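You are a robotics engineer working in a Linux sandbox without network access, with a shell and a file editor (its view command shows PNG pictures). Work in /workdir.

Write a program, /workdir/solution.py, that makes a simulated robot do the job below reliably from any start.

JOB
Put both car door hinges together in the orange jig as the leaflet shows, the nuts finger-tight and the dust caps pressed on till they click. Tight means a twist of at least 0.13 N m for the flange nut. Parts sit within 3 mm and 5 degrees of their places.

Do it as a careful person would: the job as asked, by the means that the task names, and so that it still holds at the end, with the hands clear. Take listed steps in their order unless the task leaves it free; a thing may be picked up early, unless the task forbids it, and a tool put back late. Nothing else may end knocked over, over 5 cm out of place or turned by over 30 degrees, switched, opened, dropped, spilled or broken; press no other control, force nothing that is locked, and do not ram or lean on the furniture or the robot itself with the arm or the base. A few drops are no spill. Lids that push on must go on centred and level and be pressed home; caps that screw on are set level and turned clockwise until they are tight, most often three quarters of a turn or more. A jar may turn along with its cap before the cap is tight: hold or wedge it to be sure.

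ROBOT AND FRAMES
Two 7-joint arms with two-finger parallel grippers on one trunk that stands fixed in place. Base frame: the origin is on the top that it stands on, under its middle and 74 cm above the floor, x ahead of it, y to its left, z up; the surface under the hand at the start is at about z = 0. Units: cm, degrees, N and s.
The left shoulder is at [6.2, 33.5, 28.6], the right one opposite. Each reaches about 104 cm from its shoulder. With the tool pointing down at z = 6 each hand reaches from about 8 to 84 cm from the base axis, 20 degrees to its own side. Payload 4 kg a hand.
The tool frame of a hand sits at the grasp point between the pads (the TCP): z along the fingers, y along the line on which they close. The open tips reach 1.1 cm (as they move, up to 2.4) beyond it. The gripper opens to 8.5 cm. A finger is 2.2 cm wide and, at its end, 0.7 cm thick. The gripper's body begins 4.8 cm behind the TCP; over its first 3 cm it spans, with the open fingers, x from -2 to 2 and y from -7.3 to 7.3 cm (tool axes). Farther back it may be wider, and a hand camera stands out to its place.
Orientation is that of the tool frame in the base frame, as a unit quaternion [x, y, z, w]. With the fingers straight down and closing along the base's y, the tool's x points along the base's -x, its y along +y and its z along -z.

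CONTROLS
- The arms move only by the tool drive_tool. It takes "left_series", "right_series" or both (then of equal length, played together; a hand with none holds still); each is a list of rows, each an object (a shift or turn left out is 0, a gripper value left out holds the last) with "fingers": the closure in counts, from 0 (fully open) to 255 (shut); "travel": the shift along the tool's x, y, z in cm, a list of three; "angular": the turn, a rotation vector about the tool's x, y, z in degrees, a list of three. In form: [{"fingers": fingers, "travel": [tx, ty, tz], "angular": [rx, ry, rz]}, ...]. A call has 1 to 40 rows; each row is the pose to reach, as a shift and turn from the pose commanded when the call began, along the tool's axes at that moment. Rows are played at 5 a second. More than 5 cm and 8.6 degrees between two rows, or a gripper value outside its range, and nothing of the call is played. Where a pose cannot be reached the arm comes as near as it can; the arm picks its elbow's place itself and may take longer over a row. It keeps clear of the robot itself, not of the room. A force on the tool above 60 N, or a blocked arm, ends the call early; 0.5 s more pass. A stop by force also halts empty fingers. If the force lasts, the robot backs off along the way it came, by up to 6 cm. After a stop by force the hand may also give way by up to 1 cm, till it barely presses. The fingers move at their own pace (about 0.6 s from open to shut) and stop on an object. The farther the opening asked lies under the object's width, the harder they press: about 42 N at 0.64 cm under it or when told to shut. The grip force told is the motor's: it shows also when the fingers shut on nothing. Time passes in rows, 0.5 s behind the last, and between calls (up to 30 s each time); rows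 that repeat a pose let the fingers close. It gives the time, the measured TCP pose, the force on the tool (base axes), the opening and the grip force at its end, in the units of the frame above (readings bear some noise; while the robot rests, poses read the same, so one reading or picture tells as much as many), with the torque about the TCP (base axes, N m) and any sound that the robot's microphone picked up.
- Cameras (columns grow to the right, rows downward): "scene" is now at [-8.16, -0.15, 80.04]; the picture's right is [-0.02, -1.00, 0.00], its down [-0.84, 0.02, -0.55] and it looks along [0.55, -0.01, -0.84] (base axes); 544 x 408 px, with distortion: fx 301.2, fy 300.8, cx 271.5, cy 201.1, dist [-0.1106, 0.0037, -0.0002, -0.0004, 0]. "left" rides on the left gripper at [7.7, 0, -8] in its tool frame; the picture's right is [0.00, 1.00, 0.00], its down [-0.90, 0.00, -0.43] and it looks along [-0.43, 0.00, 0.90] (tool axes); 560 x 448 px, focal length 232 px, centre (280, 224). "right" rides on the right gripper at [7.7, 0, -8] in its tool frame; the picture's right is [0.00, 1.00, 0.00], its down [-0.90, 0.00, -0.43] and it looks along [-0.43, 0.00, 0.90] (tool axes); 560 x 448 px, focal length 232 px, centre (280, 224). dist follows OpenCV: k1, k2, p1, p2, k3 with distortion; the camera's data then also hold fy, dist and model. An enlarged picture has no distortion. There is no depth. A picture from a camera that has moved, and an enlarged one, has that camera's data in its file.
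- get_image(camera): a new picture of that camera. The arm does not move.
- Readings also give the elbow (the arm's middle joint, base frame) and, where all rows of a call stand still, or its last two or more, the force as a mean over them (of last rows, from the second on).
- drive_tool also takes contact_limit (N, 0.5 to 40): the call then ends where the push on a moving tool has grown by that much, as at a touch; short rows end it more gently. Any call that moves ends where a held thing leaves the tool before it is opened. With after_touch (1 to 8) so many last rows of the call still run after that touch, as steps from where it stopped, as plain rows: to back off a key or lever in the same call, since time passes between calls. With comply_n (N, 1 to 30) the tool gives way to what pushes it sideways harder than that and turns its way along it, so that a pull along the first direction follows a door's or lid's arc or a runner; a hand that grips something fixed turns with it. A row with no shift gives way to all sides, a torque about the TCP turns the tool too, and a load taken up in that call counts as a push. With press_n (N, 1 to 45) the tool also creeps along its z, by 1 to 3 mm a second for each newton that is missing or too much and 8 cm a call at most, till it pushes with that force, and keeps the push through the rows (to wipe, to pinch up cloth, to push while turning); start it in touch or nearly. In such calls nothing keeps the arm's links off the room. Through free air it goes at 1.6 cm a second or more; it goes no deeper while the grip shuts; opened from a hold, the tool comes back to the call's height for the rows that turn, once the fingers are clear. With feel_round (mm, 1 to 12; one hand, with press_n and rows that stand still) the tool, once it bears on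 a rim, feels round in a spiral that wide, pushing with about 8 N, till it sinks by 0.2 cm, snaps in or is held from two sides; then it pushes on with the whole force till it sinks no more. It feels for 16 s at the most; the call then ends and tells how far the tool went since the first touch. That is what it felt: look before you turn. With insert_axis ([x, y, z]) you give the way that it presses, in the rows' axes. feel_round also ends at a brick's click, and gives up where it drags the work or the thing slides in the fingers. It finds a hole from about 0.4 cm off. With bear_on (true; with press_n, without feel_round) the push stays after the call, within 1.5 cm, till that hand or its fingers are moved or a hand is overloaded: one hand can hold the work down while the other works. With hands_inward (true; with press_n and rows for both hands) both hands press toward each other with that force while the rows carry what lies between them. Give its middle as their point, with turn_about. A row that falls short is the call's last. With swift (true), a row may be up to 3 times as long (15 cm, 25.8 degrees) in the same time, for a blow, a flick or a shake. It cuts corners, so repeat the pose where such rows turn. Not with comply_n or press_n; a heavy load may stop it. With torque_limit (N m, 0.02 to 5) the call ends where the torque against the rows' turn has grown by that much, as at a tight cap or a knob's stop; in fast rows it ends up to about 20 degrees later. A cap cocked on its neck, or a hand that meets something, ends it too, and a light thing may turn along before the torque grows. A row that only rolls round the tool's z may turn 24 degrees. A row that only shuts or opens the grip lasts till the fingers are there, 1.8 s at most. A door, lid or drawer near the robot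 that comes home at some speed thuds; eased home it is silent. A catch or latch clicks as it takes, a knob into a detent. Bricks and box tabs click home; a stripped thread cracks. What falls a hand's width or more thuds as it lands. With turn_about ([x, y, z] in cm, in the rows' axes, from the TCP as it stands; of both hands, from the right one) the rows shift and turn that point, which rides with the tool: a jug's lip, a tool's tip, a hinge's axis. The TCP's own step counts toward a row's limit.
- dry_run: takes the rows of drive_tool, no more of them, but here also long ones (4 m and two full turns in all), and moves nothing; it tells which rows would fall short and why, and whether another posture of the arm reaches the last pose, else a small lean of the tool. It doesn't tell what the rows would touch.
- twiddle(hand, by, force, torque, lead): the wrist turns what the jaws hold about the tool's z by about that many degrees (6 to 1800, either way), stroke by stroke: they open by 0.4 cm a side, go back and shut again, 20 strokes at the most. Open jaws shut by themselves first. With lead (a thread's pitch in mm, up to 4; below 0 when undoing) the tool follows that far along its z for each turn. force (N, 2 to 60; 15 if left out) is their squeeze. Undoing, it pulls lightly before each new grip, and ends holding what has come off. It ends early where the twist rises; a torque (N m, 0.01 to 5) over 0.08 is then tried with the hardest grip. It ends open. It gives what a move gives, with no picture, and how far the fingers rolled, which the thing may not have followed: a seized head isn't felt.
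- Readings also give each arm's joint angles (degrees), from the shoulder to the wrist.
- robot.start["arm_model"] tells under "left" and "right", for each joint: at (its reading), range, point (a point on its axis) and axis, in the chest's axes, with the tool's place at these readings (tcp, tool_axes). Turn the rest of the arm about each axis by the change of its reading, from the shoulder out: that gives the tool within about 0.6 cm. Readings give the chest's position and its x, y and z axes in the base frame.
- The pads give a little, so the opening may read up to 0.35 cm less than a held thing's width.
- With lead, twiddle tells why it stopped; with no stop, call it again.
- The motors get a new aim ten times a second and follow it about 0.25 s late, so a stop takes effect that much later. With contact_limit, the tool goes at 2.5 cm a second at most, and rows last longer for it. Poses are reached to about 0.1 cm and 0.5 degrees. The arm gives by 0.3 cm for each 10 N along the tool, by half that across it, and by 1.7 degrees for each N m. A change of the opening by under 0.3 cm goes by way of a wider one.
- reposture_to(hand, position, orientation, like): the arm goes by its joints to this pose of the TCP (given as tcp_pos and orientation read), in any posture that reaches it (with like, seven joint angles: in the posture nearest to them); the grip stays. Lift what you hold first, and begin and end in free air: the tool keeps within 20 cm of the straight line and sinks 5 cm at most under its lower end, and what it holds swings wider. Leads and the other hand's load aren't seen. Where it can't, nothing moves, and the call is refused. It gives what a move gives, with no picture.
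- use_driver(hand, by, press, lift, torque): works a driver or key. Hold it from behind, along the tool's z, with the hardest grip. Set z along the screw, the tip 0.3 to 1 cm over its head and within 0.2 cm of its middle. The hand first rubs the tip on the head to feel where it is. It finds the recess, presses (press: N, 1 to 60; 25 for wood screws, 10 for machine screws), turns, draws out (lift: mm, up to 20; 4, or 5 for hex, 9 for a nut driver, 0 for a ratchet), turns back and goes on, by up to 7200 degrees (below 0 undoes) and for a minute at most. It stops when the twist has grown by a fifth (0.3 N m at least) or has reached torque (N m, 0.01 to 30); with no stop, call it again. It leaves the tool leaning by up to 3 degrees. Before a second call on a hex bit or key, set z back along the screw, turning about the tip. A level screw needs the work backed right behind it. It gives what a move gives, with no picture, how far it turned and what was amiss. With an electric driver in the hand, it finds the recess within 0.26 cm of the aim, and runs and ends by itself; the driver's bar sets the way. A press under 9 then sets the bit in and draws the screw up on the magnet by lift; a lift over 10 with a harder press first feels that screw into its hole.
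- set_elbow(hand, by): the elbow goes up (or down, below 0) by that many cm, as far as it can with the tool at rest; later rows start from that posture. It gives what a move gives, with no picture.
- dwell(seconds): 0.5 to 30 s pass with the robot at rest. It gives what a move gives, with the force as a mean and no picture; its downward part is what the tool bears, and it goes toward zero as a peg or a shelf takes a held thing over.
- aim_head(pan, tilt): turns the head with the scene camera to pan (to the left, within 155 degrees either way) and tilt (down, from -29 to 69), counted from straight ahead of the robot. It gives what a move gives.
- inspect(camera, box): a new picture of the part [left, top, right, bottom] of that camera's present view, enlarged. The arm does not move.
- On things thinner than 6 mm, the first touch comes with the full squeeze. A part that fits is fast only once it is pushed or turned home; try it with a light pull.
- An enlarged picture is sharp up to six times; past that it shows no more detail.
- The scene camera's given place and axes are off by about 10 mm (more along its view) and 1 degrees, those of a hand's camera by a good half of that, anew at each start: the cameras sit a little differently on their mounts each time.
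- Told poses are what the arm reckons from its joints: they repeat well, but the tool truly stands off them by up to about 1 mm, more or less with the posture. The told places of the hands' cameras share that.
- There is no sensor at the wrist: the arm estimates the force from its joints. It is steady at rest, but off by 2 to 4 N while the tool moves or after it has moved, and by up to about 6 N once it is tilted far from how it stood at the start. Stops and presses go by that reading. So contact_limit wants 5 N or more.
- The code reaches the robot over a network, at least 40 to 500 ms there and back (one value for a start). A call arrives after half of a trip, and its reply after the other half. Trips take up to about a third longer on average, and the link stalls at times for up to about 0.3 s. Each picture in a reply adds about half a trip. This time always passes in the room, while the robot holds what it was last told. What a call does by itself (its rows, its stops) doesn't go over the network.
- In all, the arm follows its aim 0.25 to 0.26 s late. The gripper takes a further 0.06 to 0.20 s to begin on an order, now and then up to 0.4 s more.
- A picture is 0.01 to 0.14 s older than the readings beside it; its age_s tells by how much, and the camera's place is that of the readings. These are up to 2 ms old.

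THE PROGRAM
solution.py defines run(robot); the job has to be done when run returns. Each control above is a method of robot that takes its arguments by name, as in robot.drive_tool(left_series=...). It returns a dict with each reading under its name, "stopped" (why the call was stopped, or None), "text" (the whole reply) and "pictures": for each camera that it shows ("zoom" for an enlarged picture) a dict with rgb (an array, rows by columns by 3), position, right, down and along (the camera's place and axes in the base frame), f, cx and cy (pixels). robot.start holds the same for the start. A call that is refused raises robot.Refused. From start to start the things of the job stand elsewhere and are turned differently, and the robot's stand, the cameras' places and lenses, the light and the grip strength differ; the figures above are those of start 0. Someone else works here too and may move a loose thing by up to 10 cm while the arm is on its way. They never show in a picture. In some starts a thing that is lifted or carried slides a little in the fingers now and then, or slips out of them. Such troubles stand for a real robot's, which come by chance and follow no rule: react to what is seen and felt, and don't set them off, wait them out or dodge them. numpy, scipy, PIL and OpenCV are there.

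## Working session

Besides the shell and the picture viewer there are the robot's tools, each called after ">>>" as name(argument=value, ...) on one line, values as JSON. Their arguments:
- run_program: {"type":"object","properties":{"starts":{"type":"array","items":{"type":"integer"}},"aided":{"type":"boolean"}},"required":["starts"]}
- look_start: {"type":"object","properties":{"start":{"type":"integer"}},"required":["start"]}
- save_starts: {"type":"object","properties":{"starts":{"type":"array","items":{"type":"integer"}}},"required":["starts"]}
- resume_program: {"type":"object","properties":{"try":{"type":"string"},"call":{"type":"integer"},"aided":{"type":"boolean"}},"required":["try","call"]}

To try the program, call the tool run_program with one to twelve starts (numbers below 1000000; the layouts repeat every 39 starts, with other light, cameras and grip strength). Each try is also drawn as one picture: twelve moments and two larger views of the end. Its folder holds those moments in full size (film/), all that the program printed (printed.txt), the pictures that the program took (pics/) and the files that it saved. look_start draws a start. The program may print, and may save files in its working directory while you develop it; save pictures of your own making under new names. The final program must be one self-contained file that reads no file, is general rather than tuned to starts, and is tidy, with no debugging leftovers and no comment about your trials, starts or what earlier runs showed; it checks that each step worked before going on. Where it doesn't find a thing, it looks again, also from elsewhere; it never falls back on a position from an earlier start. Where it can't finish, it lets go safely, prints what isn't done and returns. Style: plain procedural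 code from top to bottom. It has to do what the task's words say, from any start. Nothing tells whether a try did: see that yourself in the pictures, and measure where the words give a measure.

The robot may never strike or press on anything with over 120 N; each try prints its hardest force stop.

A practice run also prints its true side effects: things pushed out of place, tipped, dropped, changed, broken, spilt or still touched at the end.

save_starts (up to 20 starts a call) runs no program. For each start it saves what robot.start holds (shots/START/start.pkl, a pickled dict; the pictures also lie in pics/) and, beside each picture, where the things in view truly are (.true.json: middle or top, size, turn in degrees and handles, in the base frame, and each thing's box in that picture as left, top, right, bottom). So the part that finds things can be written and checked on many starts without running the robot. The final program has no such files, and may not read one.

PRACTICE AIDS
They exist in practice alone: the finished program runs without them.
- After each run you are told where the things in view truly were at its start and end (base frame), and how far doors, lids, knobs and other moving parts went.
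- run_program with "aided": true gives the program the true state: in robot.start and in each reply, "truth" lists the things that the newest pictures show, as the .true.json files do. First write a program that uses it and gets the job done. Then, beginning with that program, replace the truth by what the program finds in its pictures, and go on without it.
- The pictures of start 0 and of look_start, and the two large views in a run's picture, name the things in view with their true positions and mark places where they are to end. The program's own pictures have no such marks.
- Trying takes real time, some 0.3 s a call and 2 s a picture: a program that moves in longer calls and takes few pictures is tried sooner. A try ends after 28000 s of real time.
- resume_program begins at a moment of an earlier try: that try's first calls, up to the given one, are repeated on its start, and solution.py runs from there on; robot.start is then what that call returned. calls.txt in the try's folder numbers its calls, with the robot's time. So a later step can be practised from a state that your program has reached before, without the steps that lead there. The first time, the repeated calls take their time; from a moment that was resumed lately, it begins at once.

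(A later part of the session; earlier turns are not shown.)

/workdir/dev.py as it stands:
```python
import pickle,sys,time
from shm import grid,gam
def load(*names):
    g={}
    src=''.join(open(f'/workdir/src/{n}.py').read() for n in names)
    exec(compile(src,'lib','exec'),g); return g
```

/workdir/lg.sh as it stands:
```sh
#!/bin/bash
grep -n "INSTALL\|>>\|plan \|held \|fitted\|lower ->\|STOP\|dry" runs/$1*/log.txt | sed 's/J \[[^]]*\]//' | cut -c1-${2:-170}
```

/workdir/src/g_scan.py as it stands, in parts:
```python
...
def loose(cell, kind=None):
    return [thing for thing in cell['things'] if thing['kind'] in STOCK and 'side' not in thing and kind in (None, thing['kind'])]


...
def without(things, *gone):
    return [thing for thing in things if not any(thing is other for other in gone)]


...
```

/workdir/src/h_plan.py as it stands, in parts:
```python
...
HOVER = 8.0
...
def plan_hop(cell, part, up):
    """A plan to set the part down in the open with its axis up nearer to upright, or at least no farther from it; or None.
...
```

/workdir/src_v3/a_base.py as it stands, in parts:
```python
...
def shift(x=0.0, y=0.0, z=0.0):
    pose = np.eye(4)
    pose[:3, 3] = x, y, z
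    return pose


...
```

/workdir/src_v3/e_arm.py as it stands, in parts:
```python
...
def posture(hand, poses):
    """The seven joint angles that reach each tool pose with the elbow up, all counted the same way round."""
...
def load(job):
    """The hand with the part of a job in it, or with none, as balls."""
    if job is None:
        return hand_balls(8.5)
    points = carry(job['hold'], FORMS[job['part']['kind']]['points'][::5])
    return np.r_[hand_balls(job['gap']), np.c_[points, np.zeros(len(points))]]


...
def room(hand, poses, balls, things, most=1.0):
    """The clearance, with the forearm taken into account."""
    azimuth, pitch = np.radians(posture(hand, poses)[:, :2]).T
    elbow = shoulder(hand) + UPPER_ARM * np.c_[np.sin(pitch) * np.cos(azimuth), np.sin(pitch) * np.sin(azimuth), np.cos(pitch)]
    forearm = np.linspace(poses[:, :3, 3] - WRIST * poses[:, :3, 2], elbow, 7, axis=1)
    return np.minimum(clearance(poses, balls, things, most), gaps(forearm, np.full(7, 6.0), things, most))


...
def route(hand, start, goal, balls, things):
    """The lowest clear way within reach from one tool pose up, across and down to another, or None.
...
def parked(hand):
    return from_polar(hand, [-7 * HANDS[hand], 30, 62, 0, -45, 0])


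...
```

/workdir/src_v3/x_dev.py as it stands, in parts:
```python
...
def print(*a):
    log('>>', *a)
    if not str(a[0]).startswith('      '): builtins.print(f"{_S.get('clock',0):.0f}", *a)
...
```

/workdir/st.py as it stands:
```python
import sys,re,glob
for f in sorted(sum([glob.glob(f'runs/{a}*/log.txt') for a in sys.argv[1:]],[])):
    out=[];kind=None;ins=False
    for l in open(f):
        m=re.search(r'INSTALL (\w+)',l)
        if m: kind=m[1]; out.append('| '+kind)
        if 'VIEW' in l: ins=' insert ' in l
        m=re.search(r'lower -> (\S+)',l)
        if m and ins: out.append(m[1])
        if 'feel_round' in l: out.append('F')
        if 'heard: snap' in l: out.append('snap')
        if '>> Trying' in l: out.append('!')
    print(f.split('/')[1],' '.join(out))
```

```bash
cd /workdir && cat src/c_vision.py src/d_find.py src/x_dev.py; cat t_view.py t_one.py
```

```text
# ---------------------------------------------------------------- fitting shapes to the edges in pictures

def view_of(picture):
    """A picture without distortion, with its camera's pose and a map of how much redder than blue it is."""
    rgb = np.ascontiguousarray(picture['rgb'])
    if 'dist' in picture:
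        lens, plain = (np.array([[picture['f'], 0, picture['cx']], [0, fy, picture['cy']], [0, 0, 1]]) for fy in (picture['fy'], picture['f']))
        rgb = cv2.undistort(rgb, lens, np.asarray(picture['dist'], float), None, plain)
    pose = shift(*picture['position'])
    pose[:3, :3] = Rotation.from_matrix(np.array([picture['right'], picture['down'], picture['along']]).T).as_matrix()
    smooth = cv2.GaussianBlur(rgb.astype(np.float32), (0, 0), 0.8)
    return dict(rgb=rgb, smooth=smooth, warmth=np.log((smooth[..., 0] + 4) / (smooth[..., 2] + 4)), pose=pose,
                f=picture['f'], centre=np.array([picture['cx'], picture['cy']]) - 0.5, covers=[])


def pixels(view, local):
    """Picture coordinates of points given in the camera's frame."""
    return view['centre'] + view['f'] * local[..., :2] / np.maximum(local[..., 2:], 0.1)


def project(view, points):
    return pixels(view, carry(inv(view['pose']), points))


def rays(view, uv):
    flat = (np.asarray(uv, float) - view['centre']) / view['f']
    return np.concatenate([flat, np.ones_like(flat[..., :1])], -1) @ view['pose'][:3, :3].T


def on_level(view, uv, z):
    ray = rays(view, uv)
    return view['pose'][:3, 3] + ray * (z - view['pose'][2, 3]) / np.minimum(ray[..., 2:], -1e-3)


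def sample(image, uv):
    uv = np.asarray(uv, np.float32).reshape(len(uv), -1, 2)
    return cv2.remap(image, uv[..., 0], uv[..., 1], cv2.INTER_LINEAR, borderMode=cv2.BORDER_REPLICATE)


def within(view, uv, margin=3):
    rows, cols = view['rgb'].shape[:2]
    return ((uv >= margin) & (uv <= np.array([cols, rows]) - 1 - margin)).all(-1)


def outline(view, form, pose, others=()):
    """The edge points of a shape that the view shows, with their normals in the picture."""
    local = inv(view['pose']) @ pose
    eye = inv(local)[:3, 3]
    front1 = ((eye - form['points']) * form['n1']).sum(1) > 0
    front2 = ((eye - form['points']) * form['n2']).sum(1) > 0
    keep = np.flatnonzero((front1 != front2) | (front1 & form['crisp']))
    keep = keep[within(view, pixels(view, carry(local, form['points'][keep])))]
    keep = keep[~hidden(form, form['points'][keep], eye)]
    for other, place, swell in [*others, *view['covers']]:
        keep = keep[~hidden(other, carry(inv(place) @ pose, form['points'][keep]),
                            carry(inv(place), view['pose'][:3, 3]), swell)]
    points = form['points'][keep]
    along = pixels(view, carry(local, points + 0.01 * form['along'][keep])) - pixels(view, carry(local, points))
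    along /= norm(along)[:, None] + 1e-9
    return points, along[:, ::-1] * [1, -1]


def edge_strength(view, uv, normals, steps):
    """How sharply the colour changes along each normal at the given steps, relative to the brightness."""
    spots = uv[:, None] + normals[:, None] * steps[:, None]
    across = normals[:, None, ::-1] * [1, -1]
    change, level = 0, 0
    for side in (-1.5, 0, 1.5):
        ahead = sample(view['smooth'], spots + side * across + 0.75 * normals[:, None])
        behind = sample(view['smooth'], spots + side * across - 0.75 * normals[:, None])
        change, level = change + ahead - behind, level + ahead + behind
    return norm(change) / (norm(level) / 2 + 150)


def nearest_edges(view, uv, normals, reach):
    """For each point the distance along its normal to the likeliest edge, and that edge's weight."""
    steps = np.arange(-int(2 * reach) - 2, int(2 * reach) + 3, dtype=float)
    strength = edge_strength(view, uv, normals, steps)
    low, mid, high = strength[:, :-2], strength[:, 1:-1], strength[:, 2:]
    faint = np.clip(0.5 * np.median(mid.max(1)), 0.03, 0.08)
    merit = np.where((mid >= low) & (mid > high), mid ** 2 / (mid ** 2 + faint ** 2), 0)
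    pick = np.arange(len(uv)), (merit * np.exp(-0.5 * (steps[1:-1] / reach) ** 2)).argmax(1)
    fine = 0.5 * (low[pick] - high[pick]) / np.minimum(low[pick] - 2 * mid[pick] + high[pick], -1e-9)
    return steps[1:-1][pick[1]] + np.clip(fine, -0.5, 0.5), merit[pick]


def settle(scene, spread, reaches):
    """Finds the numbers for which the shapes of scene(numbers) lie on the edges in their views.

    scene gives a list of (view, shape, pose, things that may hide it); spread is how far each number
    may be off at the outset, and reaches are the search distances (cm) of the rounds."""
    spread = np.asarray(spread, float)
    numbers = np.zeros(len(spread))

    def across(items, marks):
        return np.concatenate([(project(view, carry(pose, points)) * normals).sum(1)
                               for (view, _, pose, _), (points, normals) in zip(items, marks)])

    for reach in reaches:
        items = scene(numbers)
        marks = [outline(*item) for item in items]
        found = []
        for (view, _, pose, _), (points, normals) in zip(items, marks):
            if len(points):
                local = carry(inv(view['pose']) @ pose, points)
                width = max(1.2, reach * view['f'] / local[:, 2].mean())
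                found.append([*nearest_edges(view, pixels(view, local), normals, width), np.full(len(points), width)])
        if not found:
            break
        miss, merit, width = np.concatenate(found, axis=1)
        now = across(items, marks)
        slopes = np.array([across(scene(numbers + step), marks) - now for step in np.diag(spread * 0.01)]).T * 100
        change = np.zeros(len(spread))
        for strictness in (1.0, 0.7, 0.5, 0.5):
            weight = merit / (1 + ((miss - slopes @ change) / (strictness * width)) ** 2) ** 2 / (4 * width)
            change = np.linalg.solve((slopes.T * weight) @ slopes + np.eye(len(spread)),
                                     (slopes.T * weight) @ miss - numbers / spread)
        numbers = numbers + change * spread
    return numbers


def refit(views, form, pose, spread, reaches, others=()):
    """The pose moved onto the edges in the views; spread is the doubt in its six numbers, along the base's axes."""
    def moved(six):
        return shift(*pose[:3, 3]) @ nudge(six) @ shift(*-pose[:3, 3]) @ pose
    return moved(settle(lambda six: [(view, form, moved(six), others) for view in views], np.add(spread, 1e-4), reaches))


def support(view, form, pose, others=()):
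    """The share of the shape's visible edges that the view confirms, and how many edge points that rests on."""
    points, normals = outline(view, form, pose, others)
    if len(points) < 10:
        return 0.0, 0
    miss, merit = nearest_edges(view, project(view, carry(pose, points)), normals, 1.5)
    return np.mean(merit * np.exp(-0.5 * (miss / max(1.0, 0.04 / grain(view, pose))) ** 2)), len(points)


def grain(view, pose):
    """The size of a pixel (cm) at a place."""
    return max(1.0, carry(inv(view['pose']), pose[:3, 3])[2]) / view['f']


def edge_maps(view, scale):
    """For eight directions, where the shrunken picture has an edge across that direction."""
    small = cv2.resize(view['smooth'], None, fx=scale, fy=scale, interpolation=cv2.INTER_AREA)
    level = 8 * (norm(cv2.blur(small, (3, 3))) + 25)[..., None]
    gx, gy = (cv2.Sobel(small, cv2.CV_32F, dx, 1 - dx) / level for dx in (1, 0))
    xx, xy, yy = (gx * gx).sum(2), (gx * gy).sum(2), (gy * gy).sum(2)
    maps = []
    for angle in np.arange(8) * np.pi / 8:
        c, s = np.cos(angle), np.sin(angle)
        power = c * c * xx + 2 * c * s * xy + s * s * yy
        maps.append(cv2.GaussianBlur((power / (power + 8 * (xx + yy - power) + 0.05 ** 2)).astype(np.float32), (0, 0), 0.7))
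    return np.array(maps)


def hunt(view, form, poses, reach, fineness):
    """Slides the shape in each pose over the picture, by up to reach cm; gives (score, pose), best first."""
    scale = min(1.0, 2 ** (np.round(2 * np.log2(grain(view, poses[0]) / fineness)) / 2))
    if ('maps', scale) not in view:
        view['maps', scale] = edge_maps(view, scale)
    far = int(reach * scale / grain(view, poses[0])) + 1
    windows = np.lib.stride_tricks.sliding_window_view(
        np.pad(view['maps', scale], ((0, 0), (far, far + 1), (far, far + 1))), (2 * far + 1, 2 * far + 1), (1, 2))
    results = []
    for pose in poses:
        points, normals = outline({**view, 'covers': []}, form, pose)
        if len(points) < 10:
            continue
        u, v = np.round((project(view, carry(pose, points)) + 0.5) * scale - 0.5).astype(int).T
        scores = windows[np.round(np.arctan2(normals[:, 1], normals[:, 0]) * 8 / np.pi).astype(int) % 8, v, u].mean(0)
        step = (np.array(np.unravel_index(scores.argmax(), scores.shape))[::-1] - far) / scale
        middle = carry(pose, points.mean(0))
        results.append((scores.max(), shift(*on_level(view, project(view, middle) + step, middle[2]) - middle) @ pose))
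    return sorted(results, key=lambda result: -result[0])


# ---------------------------------------------------------------- finding the table, the jig and the leaflet

def table_tone(view):
    """The warmth and brightness of the table, which fills most of the picture just ahead of the robot."""
    uv = project(view, np.stack(np.meshgrid(np.arange(10.0, 55), np.arange(-30.0, 30), 0), -1).reshape(-1, 3))
    uv = uv[within(view, uv)]
    return np.median(sample(view['warmth'], uv)), np.median(sample(view['smooth'], uv).mean(-1))


def find_jig(view, warmth):
    """The pose of the jig, or None: an orange patch of about its size, within reach, whose edges fit."""
    wide = int(4.5 / grain(view, shift(*on_level(view, view['centre'], 0)))) | 1
    orange = (cv2.GaussianBlur(view['warmth'], (0, 0), 0.7) > warmth + 0.2).astype(np.uint8)
    orange = cv2.morphologyEx(orange, cv2.MORPH_CLOSE, np.ones((wide, wide)))
    best = 0.33, None
    for contour in cv2.findContours(orange, cv2.RETR_EXTERNAL, cv2.CHAIN_APPROX_NONE)[0]:
        centre, sides, angle = cv2.minAreaRect(on_level(view, contour[:, 0], 1.0)[:, :2].astype(np.float32))
        if 18 < max(sides) < 34 and 6 < min(sides) < 18 and norm(centre) < 90:
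            angle += 90 * (sides[0] < sides[1])
            poses = [shift(*centre) @ turn(z=angle + half + more) @ shift(y=-2.9) for half in (0, 180) for more in range(-12, 13, 3)]
            pose = hunt(view, FORMS['jig'], poses, 5, 0.35)[0][1]
            poses = [shift(z=z) @ pose @ turn(z=more) for z in (-1.5, -0.5, 0.5, 1.5) for more in (-1.5, 0, 1.5)]
            pose = hunt(view, FORMS['jig'], poses, 2, 0.15)[0][1]
            pose = refit([view], FORMS['jig'], pose, (1, 1, 1, 1, 1, 2), (0.2, 0.15, 0.1, 0.07, 0.05))
            best = max(best, (support(view, FORMS['jig'], pose)[0], pose), key=lambda pair: pair[0])
    return best[1]


def find_leaflet(view, jig):
    """The score and the pose (or None) of the leaflet: a bright face behind the jig, darker all round."""
    face = shift(y=-9.3) @ turn(x=61.1)
    rim = np.array([(x, 0, 0, 1) for x in np.arange(-20, 21)] + [(21 * s, y, -s, 0) for s in (-1, 1) for y in np.arange(1, 22)], float)
    inner, outer = (carry(face, np.c_[rim[:, :2] + away * rim[:, 2:], np.zeros(len(rim))]) for away in (0.7, -0.9))
    light = np.log(ndimage.maximum_filter(view['smooth'].min(2), 2) + 10)
    places = carry(jig, np.stack(np.meshgrid(np.arange(-25, 25, 0.8), np.arange(18, 48, 0.8), 0), -1).reshape(-1, 3)) * [1, 1, 0]
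    best = 0.25, None
    for angle in heading(jig) + np.arange(-24, 25, 2):
        inside, outside = (project(view, places[:, None] + carry(turn(z=angle), points)) for points in (inner, outer))
        scores = (np.clip(sample(light, inside) - sample(light, outside), -0.3, 0.8) * within(view, outside)).mean(1)
        best = max(best, (scores.max(), shift(*places[scores.argmax()]) @ turn(z=angle)), key=lambda pair: pair[0])
    return best


def table_bounds(view, jig):
    """The corners (low and high x and y in the jig's frame) of as much of the table as the view shows."""
    plain = np.abs(cv2.GaussianBlur(view['warmth'], (0, 0), 1.5) - table_tone(view)[0] - 0.05) < 0.17
    patches = ndimage.label(ndimage.binary_opening(plain, np.ones((5, 5))))[0]
    rows, cols = np.nonzero(patches == np.bincount(patches.ravel())[1:].argmax() + 1)
    return np.percentile(carry(inv(jig), on_level(view, np.c_[cols, rows], 0))[:, :2], [0.1, 99.9], axis=0)


# ======== development wrapper
import pickle, time, os, builtins, traceback
cv2.setNumThreads(1)
_LOG = None; _T0 = time.time(); _V = []; _S = {}
def log(*a):
    global _LOG
    _LOG = _LOG or open('log.txt', 'w')
    builtins.print(f"{time.time()-_T0:4.0f} {_S.get('clock',0):5.1f}", *a, file=_LOG, flush=True)
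def print(*a):
    log('>>', *a)
    if not str(a[0]).startswith('      '): builtins.print(f"{_S.get('clock',0):.0f}", *a)
def _r(x, n=2): return np.round(np.asarray(x, float), n).tolist()
def _pose(P): return f"{_r(P[:3,3])} h{heading(P):.0f} l{lean(P):.0f}"
def _state(cell): return {k: v for k, v in cell.items() if k != 'robot'} | dict(told={k: x for k, x in cell['told'].items() if k not in ('pictures',)})
def _wrap(name, after=None, before=None):
    f = globals()[name]
    def g(*a, **k):
        if before: before(*a, **k)
        r = f(*a, **k)
        if after: after(r, *a, **k)
        return r
    globals()[name] = g
def _snapped(view, cell, hand, point, span):
    n = len(_V); _V.append(1)
    strip = lambda t: {k: x for k, x in t.items() if k in ('kind', 'pose', 'side')}
    held = cell['held'] and (cell['held'] | dict(part=strip(cell['held']['part'])))
    pickle.dump(dict(view={k: view[k] for k in ('rgb', 'pose', 'told', 'f', 'centre', 'hand')}, told={k: x for k, x in cell['told'].items() if k not in ('pictures', 'truth', 'text')},
                     things=[strip(t) for t in cell['things']], held=held, tone=cell['tone'], table=cell['table'], truth=_S.get('truth'), hands=cell.get('hands'),
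                     caller=traceback.extract_stack()[-3].name), open(f'v{n:03d}.pkl', 'wb'))
    log(f'VIEW {n} call {_S["n"]}', traceback.extract_stack()[-3].name, hand, span)
_wrap('snap', _snapped)
_wrap('scan', lambda r, cell, view: log('  scan:', ' '.join(f"{t['kind']}{t.get('share',0):.2f}" for t in loose(cell)), 'odd', _r(cell['unexplained'], 0)))
def _job(r, cell, part, *a):
    if r: log('  plan', part['kind'], _pose(part['pose']), r['hand'], f"cost {r['cost']:.1f} w{r['width']} g{r['gap']} tilt {180-lean(r['grasp']):.0f}/{180-lean(r['place']):.0f}", 'direct' in r)
_wrap('plan_fit', _job); _wrap('plan_hop', _job)
def _held0(cell, view): _S['hold'] = cell['held']['hold']; _S['trim'] = cell['trim'][view['hand']]
def _held1(r, cell, view):
    a, b = _S['hold'], cell['held']['hold']; k = cell['held']['part']['kind']; log('  held', 'NOFIT' if a is b else '', _r(middle(k, b) - middle(k, a)), _r(rotvec(b @ inv(a)), 1), 'trim', _r((inv(_S['trim']) @ cell['trim'][view['hand']])[0, 3]))
_wrap('sight_held', _held1, _held0)
def _pin(r, cell, view, side, *a):
    if fitted(cell, side): q = inv(cell['jig']['pose'] @ shift(side * PIN[0], PIN[1])) @ fitted(cell, side)[0]['pose']; log('  pin', _r(q[:2, 3]), round(heading(q), 1))
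_wrap('sight_pin', _pin)
_wrap('lower', lambda r, cell, hand, pose, *a: log('  lower ->', round(r, 2), _r((tool(cell, hand) - pose)[:2, 3])))
_wrap('sight_fitted', lambda p, cell, view, kind, goal: log('  fitted', kind, None if p is None else f"{_r((inv(goal) @ p)[:3, 3])} lean {lean(inv(goal) @ p):.1f} s {support(view, FORMS[kind], p, screens(cell['things'], goal[:3, 3]))[0]:.2f}"))
def _inst(cell, kind, side, place):
    log('INSTALL', kind, side, 'call', _S['n']); pickle.dump(_state(cell), open(f"cell{_S['n']:04d}.pkl", 'wb'))
_wrap('install', None, _inst)
_run = run
def run(robot):
    _S['n'] = 0
    class R:
        start = robot.start; Refused = robot.Refused
        def __getattr__(s, n):
            def f(**k):
                _S['n'] += 1
                r = getattr(robot, n)(**k)
                if 'truth' in r and n in ('inspect', 'get_image'): _S['truth'] = r['truth']
                if n == 'dry_run':
                    if 'fall short' in r['text']: log('   dry', r['text'][:300])
                elif 'left_tcp_pos' in r and n != 'aim_head':
                    _S['clock'] = r['clock']
                    h = k.get('hand') or ('left' if 'left_series' in k else 'right')
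                    opt = {a: b for a, b in k.items() if not a.endswith('series') and a not in ('hand', 'position', 'orientation', 'like')}
                    extra = [l for l in r['text'].split('\n') if 'joints allow' not in l and not l.startswith(('left_', 'right_', 'chest', 'head pan', 'clock', 'truth', 'stopped')) and l.strip()]
                    log(f"{n[:5]} {h[0]} {len(k.get(h+'_series',[]))}", opt or '', r[h + '_tcp_pos'], 'F', _r(r[h + '_force'], 0), 'g', r[h + '_finger_gap'], 'J', [round(x) for x in r[h + '_joint angles']],
                        'STOP ' + r['stopped'].split('; the commanded')[0] if r['stopped'] else '', ' | '.join(extra)[:400])
                return r
            return f
    try: _run(R())
    except Exception:
        print(traceback.format_exc()[-1500:])
    builtins.print('end', _S.get('clock'), f'real {time.time()-_T0:.0f}')
import pickle,glob,numpy as np,sys,cv2,time
from dev import *
g=load('a_base','b_forms','c_vision','d_find','e_arm','f_setup','g_scan','h_plan','i_do'); globals().update(g)
KIND={'body leaf':'body','blue dotted door leaf':'blue','yellow dotted door leaf':'yellow','flanged bush':'bush','flange nut':'nut','dust cap':'cap','peg board':'board'}
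def get(run,n):
    d=pickle.load(open(glob.glob(f'runs/{run}*/v{n:03d}.pkl')[-1],'rb'))
    th=[dict(t) for t in d['things']]
    cell=dict(things=th,jig=[t for t in th if t['kind']=='jig'][0],tone=d['tone'],table=d['table'],told=d['told'],held=d['held'],hands=d['hands'],lost={},unexplained=[],failed=[],working=d['view']['hand'])
    w=d['view']; P=w['pose']
    view=view_of(dict(rgb=w['rgb'],position=P[:3,3],right=P[:3,0],down=P[:3,1],along=P[:3,2],f=w['f'],cx=w['centre'][0]+.5,cy=w['centre'][1]+.5))
    view|=dict(hand=w['hand'],covers=robot_covers(cell))
    return cell,view,d
def over(view,items,im=None):
    im=gam(view['rgb']).copy() if im is None else im
    for form,pose,col,*oth in items:
        pts,_=outline(view,form,pose,oth[0] if oth else ())
        for u,v in project(view,carry(pose,pts)): cv2.circle(im,(int(round(u)),int(round(v))),0,col,1)
    return im
if __name__=='__main__':
    ims=[];lab=[]
    for a in sys.argv[2:]:
        run,n=a.split(':'); cell,view,d=get(run,int(n)); items=[]
        if 'o' in sys.argv[1]:
            if cell['held']: items.append((FORMS[cell['held']['part']['kind']],tool(cell,view['hand'])@cell['held']['hold'],(0,255,0)))
            items+=[(FORMS[t['kind']],t['pose'],(255,0,255),screens(without(cell['things'],t),t['pose'][:3,3])) for t in cell['things'] if t['kind'] in STOCK]
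        ims.append(over(view,items)); lab.append(a+' '+d['caller'])
    grid(ims,lab,'/tmp/m.png',2 if len(ims)<5 else 3,1)
from t_view import *
ims=[];lab=[]
for a in sys.argv[1:]:
    run,n=a.split(':'); cell,view,d=get(run,int(n)); scan(cell,view)
    im=over(view,[(FORMS[t['kind']],t['pose'],(255,0,255),screens(without(cell['things'],t),t['pose'][:3,3])) for t in cell['things'] if t['kind'] in STOCK])
    for t in loose(cell):
        u,v=project(view,t['pose'][:3,3]); cv2.putText(im,f"{t['kind']} {t.get('share',0):.2f} {lean(t['pose']):.0f}",(int(u),int(v)-12),0,0.35,(255,255,0))
    for s in cell['unexplained']:
        u,v=project(view,s); cv2.circle(im,(int(u),int(v)),9,(255,0,0),1)
    ims.append(im); lab.append(a)
grid(ims,lab,'/tmp/m.png',2 if len(ims)<5 else 3,1.5 if len(ims)<3 else 1)
```

```bash
cd /workdir && python3 st.py 025 | tail -40; grep -n "" runs/025_start256/log.txt | tail -60 | sed 's/J \[[^]]*\]//' | cut -c1-200; ls runs/025_start256 | tail -20
```

```text
025_start235 | body 0.12 | body 0.09 | bush 0.12 | bush 0.04 | blue 0.13 | yellow 0.04 | bush 0.24 | bush 0.23 | nut 0.17 | nut 0.17 | cap 0.06 snap | cap 0.02 snap
025_start244 | body 0.14 | body ! 0.2 | bush 0.06 | bush 0.13 | blue 0.1 | yellow 0.17 | bush 0.23 | bush 0.22 | nut 0.14 | nut 0.13 | cap -0.02 snap | cap 0.29 -0.03 snap
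025_start246 | body 0.14 | body 0.16 | bush 0.1 | bush 0.14 | blue 0.51 | yellow 0.12 | bush 0.28 | bush 0.28 | nut 0.23 | nut 0.13 | cap 1.1 1.05 1.06 1.08 1.06 1.06 1.0 0.97 0.99 0.98 0.96 0.95 0.93 0.95 0.96 ! 0.61 ! 0.01 snap | cap 0.01 snap
025_start248 | body 0.13 | body 0.1 | bush 0.12 | bush 0.11 | blue 0.1 | yellow 0.17 | bush 0.26 | bush 0.22 | nut 0.31 | nut 0.29 | cap ! 0.05 snap | cap 0.01 snap
025_start256 | body 0.2 | body 0.03 | bush 0.2 | bush 0.1 | blue 0.08 | yellow 0.13 | bush 0.24 | bush 0.25 | nut 0.21 | nut ! ! ! ! ! ! ! ! ! ! ! !
025_start261 | body ! 0.16 | body ! ! ! ! ! ! ! ! ! ! ! !
025_start262 | body 0.16 | body 0.08 | bush 0.13 | bush 0.13 | blue 0.12 | yellow 0.51 | bush 0.22 | bush 0.24 | nut 0.19 | nut 0.23 | cap -0.04 snap | cap 0.44 -0.05 snap
025_start263 | body ! ! 0.14 | body ! ! ! ! ! ! ! ! ! ! ! !
025_start264 | body 0.03 | body 0.15 | bush 0.12 | bush 0.15 | blue 0.11 | yellow ! 0.16 | bush 0.23 | bush 0.23 | nut 0.17 | nut 0.21 | cap 0.01 snap | cap -0.04 snap
025_start267 | body 0.12 | body 0.08 | bush 0.04 | bush 0.13 | blue 0.05 | yellow 0.1 | bush 0.24 | bush 0.24 | nut 0.18 | nut 0.23 | cap 0.01 snap | cap 0.03 snap
025_start268 | body ! 0.13 | body 0.11 | bush 0.07 | bush 0.06 | blue 0.03 | yellow -0.05 | bush 0.27 | bush 0.24 | nut 0.09 | nut 0.18 | cap 0.04 snap | cap 0.08 snap
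025_start271 | body 0.17 | body 1.08 F | bush 0.12 | bush 0.05 | blue 0.14 | yellow 0.09 | bush 0.29 | bush 0.49 | nut 0.18 | nut ! 0.12 | cap 0.01 snap | cap 0.02 snap
387:1035 647.9   plan nut [11.55, 26.45, 0.0] h28 l0 right cost 419.2 w1.96 g2.86 tilt 20/20 False
388:1037 647.9   plan nut [11.55, 26.45, 0.0] h28 l0 right cost 425.2 w1.96 g2.86 tilt 20/20 False
389:1038 647.9 >> Trying anew: no grasp of the nut held up to a second look.
390:1039 647.9   plan nut [11.55, 26.45, 0.0] h28 l0 right cost 431.2 w1.96 g2.86 tilt 20/20 False
391:1041 647.9   plan nut [11.55, 26.45, 0.0] h28 l0 right cost 437.2 w1.96 g2.86 tilt 20/20 False
392:1043 647.9   plan nut [11.55, 26.45, 0.0] h28 l0 right cost 443.2 w1.96 g2.86 tilt 20/20 False
393:1045 647.9   plan nut [11.55, 26.45, 0.0] h28 l0 right cost 449.2 w1.96 g2.86 tilt 20/20 False
394:1047 647.9   plan nut [11.55, 26.45, 0.0] h28 l0 right cost 455.2 w1.96 g2.86 tilt 20/20 False
395:1049 647.9   plan nut [11.55, 26.45, 0.0] h28 l0 right cost 461.2 w1.96 g2.86 tilt 20/20 False
396:1051 647.9   plan nut [11.55, 26.45, 0.0] h28 l0 right cost 467.2 w1.96 g2.86 tilt 20/20 False
397:1052 647.9   plan nut [11.55, 26.45, 0.0] h28 l0 right cost 473.2 w1.96 g2.86 tilt 20/20 False
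398:1054 647.9   plan nut [11.55, 26.45, 0.0] h28 l0 right cost 479.2 w1.96 g2.86 tilt 20/20 False
399:1056 647.9   plan nut [11.55, 26.45, 0.0] h28 l0 right cost 485.2 w1.96 g2.86 tilt 20/20 False
400:1056 647.9 >> Trying anew: no grasp of the nut held up to a second look.
401:1058 647.9   plan nut [11.55, 26.45, 0.0] h28 l0 right cost 491.2 w1.96 g2.86 tilt 20/20 False
402:1060 647.9   plan nut [11.55, 26.45, 0.0] h28 l0 right cost 497.2 w1.96 g2.86 tilt 20/20 False
403:1062 647.9   plan nut [11.55, 26.45, 0.0] h28 l0 right cost 503.2 w1.96 g2.86 tilt 20/20 False
404:1064 647.9   plan nut [11.55, 26.45, 0.0] h28 l0 right cost 509.2 w1.96 g2.86 tilt 20/20 False
405:1066 647.9   plan nut [11.55, 26.45, 0.0] h28 l0 right cost 515.2 w1.96 g2.86 tilt 20/20 False
406:1068 647.9   plan nut [11.55, 26.45, 0.0] h28 l0 right cost 521.2 w1.96 g2.86 tilt 20/20 False
407:1070 647.9   plan nut [11.55, 26.45, 0.0] h28 l0 right cost 527.2 w1.96 g2.86 tilt 20/20 False
408:1072 647.9   plan nut [11.55, 26.45, 0.0] h28 l0 right cost 533.2 w1.96 g2.86 tilt 20/20 False
409:1073 647.9   plan nut [11.55, 26.45, 0.0] h28 l0 right cost 539.2 w1.96 g2.86 tilt 20/20 False
410:1075 647.9   plan nut [11.55, 26.45, 0.0] h28 l0 right cost 545.2 w1.96 g2.86 tilt 20/20 False
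411:1075 647.9 >> Trying anew: no grasp of the nut held up to a second look.
412:1077 647.9   plan nut [11.55, 26.45, 0.0] h28 l0 right cost 551.2 w1.96 g2.86 tilt 20/20 False
413:1079 647.9   plan nut [11.55, 26.45, 0.0] h28 l0 right cost 557.2 w1.96 g2.86 tilt 20/20 False
414:1081 647.9   plan nut [11.55, 26.45, 0.0] h28 l0 right cost 563.2 w1.96 g2.86 tilt 20/20 False
415:1084 647.9   plan nut [11.55, 26.45, 0.0] h28 l0 right cost 569.2 w1.96 g2.86 tilt 20/20 False
416:1087 647.9   plan nut [11.55, 26.45, 0.0] h28 l0 right cost 575.2 w1.96 g2.86 tilt 20/20 False
417:1089 647.9   plan nut [11.55, 26.45, 0.0] h28 l0 right cost 581.2 w1.96 g2.86 tilt 20/20 False
418:1092 647.9   plan nut [11.55, 26.45, 0.0] h28 l0 right cost 587.2 w1.96 g2.86 tilt 20/20 False
419:1094 647.9   plan nut [11.55, 26.45, 0.0] h28 l0 right cost 593.2 w1.96 g2.86 tilt 20/20 False
420:1095 647.9   plan nut [11.55, 26.45, 0.0] h28 l0 right cost 599.2 w1.96 g2.86 tilt 20/20 False
421:1098 647.9   plan nut [11.55, 26.45, 0.0] h28 l0 right cost 605.2 w1.96 g2.86 tilt 20/20 False
422:1098 647.9 >> Trying anew: no grasp of the nut held up to a second look.
423:1100 647.9   plan nut [11.55, 26.45, 0.0] h28 l0 right cost 611.2 w1.96 g2.86 tilt 20/20 False
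424:1103 647.9   plan nut [11.55, 26.45, 0.0] h28 l0 right cost 617.2 w1.96 g2.86 tilt 20/20 False
425:1105 647.9   plan nut [11.55, 26.45, 0.0] h28 l0 right cost 623.2 w1.96 g2.86 tilt 20/20 False
426:1107 647.9   plan nut [11.55, 26.45, 0.0] h28 l0 right cost 629.2 w1.96 g2.86 tilt 20/20 False
427:1109 647.9   plan nut [11.55, 26.45, 0.0] h28 l0 right cost 635.2 w1.96 g2.86 tilt 20/20 False
428:1112 647.9   plan nut [11.55, 26.45, 0.0] h28 l0 right cost 641.2 w1.96 g2.86 tilt 20/20 False
429:1115 647.9   plan nut [11.55, 26.45, 0.0] h28 l0 right cost 647.2 w1.96 g2.86 tilt 20/20 False
430:1118 647.9   plan nut [11.55, 26.45, 0.0] h28 l0 right cost 653.2 w1.96 g2.86 tilt 20/20 False
431:1120 647.9   plan nut [11.55, 26.45, 0.0] h28 l0 right cost 659.2 w1.96 g2.86 tilt 20/20 False
432:1122 647.9   plan nut [11.55, 26.45, 0.0] h28 l0 right cost 665.2 w1.96 g2.86 tilt 20/20 False
433:1122 647.9 >> Trying anew: no grasp of the nut held up to a second look.
434:1124 647.9   plan nut [11.55, 26.45, 0.0] h28 l0 right cost 671.2 w1.96 g2.86 tilt 20/20 False
435:1126 647.9   plan nut [11.55, 26.45, 0.0] h28 l0 right cost 677.2 w1.96 g2.86 tilt 20/20 False
436:1129 647.9   plan nut [11.55, 26.45, 0.0] h28 l0 right cost 683.2 w1.96 g2.86 tilt 20/20 False
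437:1131 647.9   plan nut [11.55, 26.45, 0.0] h28 l0 right cost 689.2 w1.96 g2.86 tilt 20/20 False
438:1133 647.9   plan nut [11.55, 26.45, 0.0] h28 l0 right cost 695.2 w1.96 g2.86 tilt 20/20 False
439:1135 647.9   plan nut [11.55, 26.45, 0.0] h28 l0 right cost 701.2 w1.96 g2.86 tilt 20/20 False
440:1138 647.9   plan nut [11.55, 26.45, 0.0] h28 l0 right cost 707.2 w1.96 g2.86 tilt 20/20 False
441:1140 647.9   plan nut [11.55, 26.45, 0.0] h28 l0 right cost 713.2 w1.96 g2.86 tilt 20/20 False
442:1143 647.9   plan nut [11.55, 26.45, 0.0] h28 l0 right cost 719.2 w1.96 g2.86 tilt 20/20 False
443:1145 647.9   plan nut [11.55, 26.45, 0.0] h28 l0 right cost 725.2 w1.96 g2.86 tilt 20/20 False
444:1146 647.9 >> Trying anew: no grasp of the nut held up to a second look.
445:1146 647.9 >> Stopped: the nut could not be fitted. Not done: right flange nut, left dust cap, right dust cap
446:1166 682.9 drive r 17  [57.49, -26.71, 61.95] F [1.0, 1.0, -4.0] g 8.51   
v035.pkl
v036.pkl
v037.pkl
v038.pkl
v039.pkl
v040.pkl
v041.pkl
v042.pkl
v043.pkl
v044.pkl
v045.pkl
v046.pkl
v047.pkl
v048.pkl
v049.pkl
v050.pkl
v051.pkl
v052.pkl
v053.pkl
v054.pkl
```

```bash
cd /workdir && ./lg.sh 025_start256 150 | sed -n '50,100p'; ls runs/025_start256 | grep -v "^v0"; ls runs/025_start256/film
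```

```text
254: 575 409.4   fitted bush [0.03, 0.02, 0.01] lean 0.0 s 0.76
255: 575 409.4 INSTALL bush 1 call 216
256: 575 409.4   plan bush [37.47, -39.62, 2.58] h-75 l180 right cost 2.8 w2.38 g3.28 tilt 0/0 True
262: 584 414.4   plan bush [37.45, -39.73, 2.58] h-75 l180 right cost 2.3 w2.38 g3.28 tilt 0/0 True
265: 589 422.9   lower -> -0.01 [0.0, -0.01]
270: 597 429.1   held  [-0.0, -0.0, 0.02] [0.0, -0.1, 0.0] trim -0.03
275: 605 435.3   lower -> 0.25 [-0.01, 0.02]
281: 613 440.5   fitted bush [0.0, 0.03, 0.0] lean 0.0 s 0.75
282: 613 440.5 INSTALL nut -1 call 236
283: 613 440.5   plan nut [24.41, -3.23, 1.02] h-0 l0 right cost 0.6 w1.7 g2.6 tilt 0/0 True
289: 622 443.8   plan nut [24.44, -3.15, 1.02] h9 l0 right cost 0.5 w1.7 g2.6 tilt 0/0 True
292: 627 453.1   lower -> 0.03 [0.03, 0.02]
297: 634 457.8   held  [-0.04, 0.0, 0.02] [-0.0, -0.2, 0.0] trim 0.02
302: 642 463.4   lower -> 0.21 [0.01, -0.02]
305: 902 643.2 twidd r 0 {'by': 1800, 'force': 15, 'torque': 0.2, 'lead': 1.5} [28.73, 0.04, 8.51] F [-2.0, 2.0, -1.0] g 2.65  STOP the twist at the w
311: 909 647.9   fitted nut [0.0, -0.01, -0.0] lean 0.1 s 0.57
312: 909 647.9 INSTALL nut 1 call 259
313: 910 647.9   plan nut [11.55, 26.45, 0.0] h28 l0 right cost 11.2 w1.96 g2.86 tilt 20/20 False
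314: 912 647.9   plan nut [11.55, 26.45, 0.0] h28 l0 right cost 17.2 w1.96 g2.86 tilt 20/20 False
315: 913 647.9   plan nut [11.55, 26.45, 0.0] h28 l0 right cost 23.2 w1.96 g2.86 tilt 20/20 False
316: 915 647.9   plan nut [11.55, 26.45, 0.0] h28 l0 right cost 29.2 w1.96 g2.86 tilt 20/20 False
317: 916 647.9   plan nut [11.55, 26.45, 0.0] h28 l0 right cost 35.2 w1.96 g2.86 tilt 20/20 False
318: 918 647.9   plan nut [11.55, 26.45, 0.0] h28 l0 right cost 41.2 w1.96 g2.86 tilt 20/20 False
319: 919 647.9   plan nut [11.55, 26.45, 0.0] h28 l0 right cost 47.2 w1.96 g2.86 tilt 20/20 False
320: 921 647.9   plan nut [11.55, 26.45, 0.0] h28 l0 right cost 53.2 w1.96 g2.86 tilt 20/20 False
321: 923 647.9   plan nut [11.55, 26.45, 0.0] h28 l0 right cost 59.2 w1.96 g2.86 tilt 20/20 False
322: 924 647.9   plan nut [11.55, 26.45, 0.0] h28 l0 right cost 65.2 w1.96 g2.86 tilt 20/20 False
323: 924 647.9 >> Trying anew: no grasp of the nut held up to a second look.
324: 926 647.9   plan nut [11.55, 26.45, 0.0] h28 l0 right cost 71.2 w1.96 g2.86 tilt 20/20 False
325: 927 647.9   plan nut [11.55, 26.45, 0.0] h28 l0 right cost 77.2 w1.96 g2.86 tilt 20/20 False
326: 929 647.9   plan nut [11.55, 26.45, 0.0] h28 l0 right cost 83.2 w1.96 g2.86 tilt 20/20 False
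327: 930 647.9   plan nut [11.55, 26.45, 0.0] h28 l0 right cost 89.2 w1.96 g2.86 tilt 20/20 False
328: 932 647.9   plan nut [11.55, 26.45, 0.0] h28 l0 right cost 95.2 w1.96 g2.86 tilt 20/20 False
329: 934 647.9   plan nut [11.55, 26.45, 0.0] h28 l0 right cost 101.2 w1.96 g2.86 tilt 20/20 False
330: 936 647.9   plan nut [11.55, 26.45, 0.0] h28 l0 right cost 107.2 w1.96 g2.86 tilt 20/20 False
331: 937 647.9   plan nut [11.55, 26.45, 0.0] h28 l0 right cost 113.2 w1.96 g2.86 tilt 20/20 False
332: 939 647.9   plan nut [11.55, 26.45, 0.0] h28 l0 right cost 119.2 w1.96 g2.86 tilt 20/20 False
333: 940 647.9   plan nut [11.55, 26.45, 0.0] h28 l0 right cost 125.2 w1.96 g2.86 tilt 20/20 False
334: 941 647.9 >> Trying anew: no grasp of the nut held up to a second look.
335: 942 647.9   plan nut [11.55, 26.45, 0.0] h28 l0 right cost 131.2 w1.96 g2.86 tilt 20/20 False
336: 944 647.9   plan nut [11.55, 26.45, 0.0] h28 l0 right cost 137.2 w1.96 g2.86 tilt 20/20 False
337: 946 647.9   plan nut [11.55, 26.45, 0.0] h28 l0 right cost 143.2 w1.96 g2.86 tilt 20/20 False
338: 948 647.9   plan nut [11.55, 26.45, 0.0] h28 l0 right cost 149.2 w1.96 g2.86 tilt 20/20 False
339: 949 647.9   plan nut [11.55, 26.45, 0.0] h28 l0 right cost 155.2 w1.96 g2.86 tilt 20/20 False
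340: 951 647.9   plan nut [11.55, 26.45, 0.0] h28 l0 right cost 161.2 w1.96 g2.86 tilt 20/20 False
341: 952 647.9   plan nut [11.55, 26.45, 0.0] h28 l0 right cost 167.2 w1.96 g2.86 tilt 20/20 False
342: 954 647.9   plan nut [11.55, 26.45, 0.0] h28 l0 right cost 173.2 w1.96 g2.86 tilt 20/20 False
343: 956 647.9   plan nut [11.55, 26.45, 0.0] h28 l0 right cost 179.2 w1.96 g2.86 tilt 20/20 False
344: 958 647.9   plan nut [11.55, 26.45, 0.0] h28 l0 right cost 185.2 w1.96 g2.86 tilt 20/20 False
345: 958 647.9 >> Trying anew: no grasp of the nut held up to a second look.
346: 960 647.9   plan nut [11.55, 26.45, 0.0] h28 l0 right cost 191.2 w1.96 g2.86 tilt 20/20 False
calls.txt
cell0067.pkl
cell0089.pkl
cell0113.pkl
cell0135.pkl
cell0155.pkl
cell0176.pkl
cell0196.pkl
cell0216.pkl
cell0236.pkl
cell0259.pkl
film
film.png
log.txt
pics
printed.txt
solution.py
00_0s.png
01_24s.png
02_49s.png
03_85s.png
04_111s.png
05_150s.png
06_202s.png
07_252s.png
08_314s.png
09_391s.png
10_525s.png
11_683s.png
```

```bash
cd /workdir && export OMP_NUM_THREADS=1 OPENBLAS_NUM_THREADS=1 && cat > t_256.py <<'EOF'
from t_view import *
cell=pickle.load(open('runs/025_start256/cell0259.pkl','rb'))
print(cell['hands'], [ (t['kind'],t['pose'][:3,3].round(1).tolist()) for t in cell['things'] if 'side' not in t])
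part=loose(cell,'nut')[0]
job=plan_hop(cell,part,np.array([0,0,1]))
hand=job['hand']; hover=shift(z=HOVER)@job['grasp']
print(hand, job['grasp'].round(2), job['place'].round(2))
print(posture(hand,np.array([job['grasp'],hover,job['place']])).round())
print(room(hand,np.array([shift(z=z)@job['grasp'] for z in (0,4,8,12,16,20,30)]),load(None),cell['things'],3))
print(room(hand,np.array([shift(z=z)@job['grasp'] for z in (0,4,8,12,16,20,30)]),load(job),without(cell['things'],part),3))
print(route(hand, shift(z=4) @ job['grasp'], shift(z=5) @ job['place'], load(job), without(cell['things'], part)) is not None)
print(route(hand, parked(hand), hover, load(None), cell['things']) is not None)
EOF
python3 t_256.py
```

```text
['left', 'right'] [('post', [0.0, 0.0, 0.0]), ('base', [6.0, 33.0, 0.0]), ('base', [6.0, -33.0, 0.0]), ('jig', [25.4, -5.1, 0.0]), ('wall', [77.7, -5.0, 0.0]), ('leaflet', [61.8, -8.0, 0.0]), ('cap', [41.3, -2.7, -0.0]), ('nut', [11.5, 26.5, 0.0]), ('board', [33.9, 27.6, 0.0]), ('board', [39.2, -36.5, 0.0]), ('cap', [37.0, -9.3, -0.0])]
right [[ 0.65 -0.73 -0.24 12.34]
 [-0.68 -0.69  0.25 25.61]
 [-0.34  0.   -0.94  2.73]
 [ 0.    0.    0.    1.  ]] [[ 0.24 -0.97 -0.09 43.65]
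 [-0.91 -0.26  0.33  9.85]
 [-0.34 -0.   -0.94  2.73]
 [ 0.    0.    0.    1.  ]]
[[ 75.  50.   0.  89.  31.  34.  96.]
 [ 75.  42.   0.  87.  25.  43. 104.]
 [ 39.  49.   0.  91.  32.  36.  88.]]
[0.98121663 0.98121663 0.98121663 0.98121663 0.98121663 0.98121663
 1.74768052]
[7.97273803e-09 8.90860798e-02 8.90860798e-02 8.90860798e-02
 8.90860798e-02 8.90860798e-02 8.90860798e-02]
False
True
```

View /workdir/runs/025_start256/film/11_683s.png

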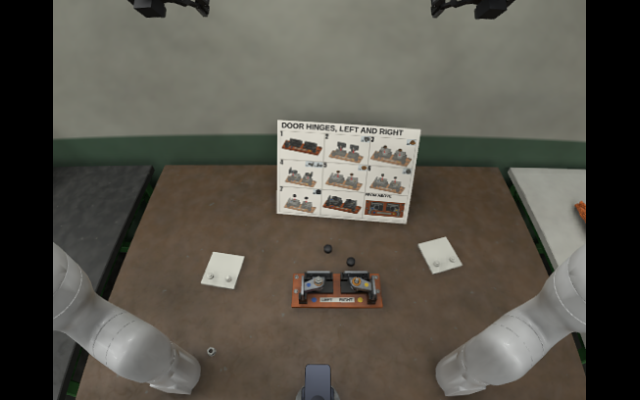

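```bash
cd /workdir && cat t_plan.py; ls shots | sort -n | tr '\n' ' '; cat runs/025_start256/printed.txt | tail -5; ls
```

```text
import pickle,glob,json,numpy as np,sys,time
from dev import *
g=load('a_base','b_forms','c_vision','d_find','e_arm','g_scan','h_plan'); globals().update(g)
KIND={'body leaf':'body','blue dotted door leaf':'blue','yellow dotted door leaf':'yellow','flanged bush':'bush','flange nut':'nut','dust cap':'cap','peg board':'board'}
J=pickle.load(open('jigs.pkl','rb'))
def world(s):
    T=[]
    for f in glob.glob(f'shots/{s}/pics/*.true.json')+glob.glob(f'shots/{s}/*.true.json'):
        for t in json.load(open(f))['things']:
            if all(t['name']!=u['name'] or norm(np.subtract(t['centre'],u['centre']))>1 for u in T): T.append(t)
    jig=J[s]; jig=shift(*jig[:2,3])@turn(z=heading(jig))
    cell=dict(things=[dict(kind='post', pose=np.eye(4))] + [dict(kind='base', pose=shift(*shoulder(hand)[:2])) for hand in HANDS],working=None,failed=[],unexplained=[],table=np.array([[-65,-33],[65,52.]]),told={})
    cell['jig']=dict(kind='jig',pose=jig); wall=jig@shift(y=52)
    cell['things']+=[cell['jig'],dict(kind='wall',pose=wall)]
    cell['hands']=[hand for hand in HANDS if carry(inv(wall), shoulder(hand))[1] < -18]
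    for h in HANDS:
        cell['told'][h+'_tcp_pos']=parked(h)[:3,3]; cell['told'][h+'_orientation']=Rotation.from_matrix(parked(h)[:3,:3]).as_quat()
    for t in T:
        if t['name']=='leaflet': cell['things'].append(dict(kind='leaflet',pose=shift(*t['centre'][:2])@turn(z=t['yaw'])))
        if t['name'] not in KIND: continue
        k=KIND[t['name']]; tl=180-t['tilt'] if k=='bush' else t['tilt']
        R=turn(z=t['yaw']+(30 if k=='nut' else 0))@turn(x=tl)
        if 10<tl<170:
            d=carry(inv(jig),t['centre']); R=turn(z=heading(jig)+(0 if d[1]<0 and abs(d[0])<12 else 90*np.sign(d[0])))@turn(x=tl)
        P=shift(*t['centre'])@R@shift(*-middle(k,np.eye(4)))
        low=carry(P,FORMS[k]['hull'])[:,2].min(); P=shift(z=min((0,.77,1.02,1.55),key=lambda z:abs(z-low))-low)@P
        cell['things'].append(dict(kind=k,pose=P))
    for b in loose(cell,'bush'):
        for bo in loose(cell,'board'):
            for x,y in PEGS:
                q=carry(bo['pose'],(x,y,0))
                if norm(q[:2]-b['pose'][:2,3])<.5: b['pose'][:2,3]=q[:2]
    return cell
if __name__=='__main__':
  for s in map(int,sys.argv[1:]):
    cell=world(s); out=[]; t0=time.time()
    for name,kinds,place in STEPS:
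        for side,kind in zip((-1,1),kinds):
            goal=seat(cell,side,place)
            parts=sorted(loose(cell,kind),key=lambda p:(p['pose'][2,2]*goal[2,2]<.9,norm(p['pose'][:3,3]-goal[:3,3])))
            if kind=='bush': parts=[p for p in parts if p['pose'][2,2]*goal[2,2]>.9]
            if not parts: out.append(kind+':-'); cell['things'].append(dict(kind=kind,pose=goal,side=side)); continue
            part=parts[0]; txt=kind+':'
            for k in range(5):
                job=plan_fit(cell,part,goal)
                if job: txt+=f"{job['hand'][0]}{job['cost']:.0f}"+(f"w{job['width']}" if job['width'] not in(.58,.6,1.58,2.38,1.7,2.49) else '')+('t' if job['gap']-job['width']<.7 else ''); break
                job=plan_hop(cell,part,goal[2,:3])
                if not job: txt+='FAIL'; break
                P=job['place']@job['hold']; low=carry(P,FORMS[kind]['hull'])[:,2].min(); part['pose']=shift(z=-low)@P
                txt+=f"[{job['hand'][0]}{job['cost']:.0f} w{job['width']} {180-lean(job['grasp']):.0f}/{180-lean(job['place']):.0f} d{low:.1f}]"
            part['pose']=goal; part['side']=side; out.append(txt)
    print(s,' '.join(out),f'{time.time()-t0:.0f}s',flush=True)
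0 1 2 3 4 5 6 7 8 9 10 11 12 13 14 15 16 17 18 19 20 21 22 23 24 25 26 27 28 29 30 31 32 33 34 35 36 37 38 648 Trying anew: no grasp of the nut held up to a second look.
648 Trying anew: no grasp of the nut held up to a second look.
648 Trying anew: no grasp of the nut held up to a second look.
648 Stopped: the nut could not be fitted. Not done: right flange nut, left dust cap, right dust cap
end 682.9 real 1166
__pycache__
build.py
calib0.py
col.py
dev.py
fitdims.py
fitdims2.py
fitdims3.py
fitdims4.py
jigs.pkl
kin.py
lg.sh
lib0.py
lib1.py
mk.sh
mkexp.py
mont.py
pics
runs
shm.py
shots
solution.py
src
src_v1
src_v2
src_v3
st.py
start0
t.py
t0.py
t_256.py
t_fit.py
t_flip.py
t_jig.py
t_one.py
t_plan.py
t_scan.py
t_seq.py
t_shade.py
t_view.py
tri.py
wall.py
```

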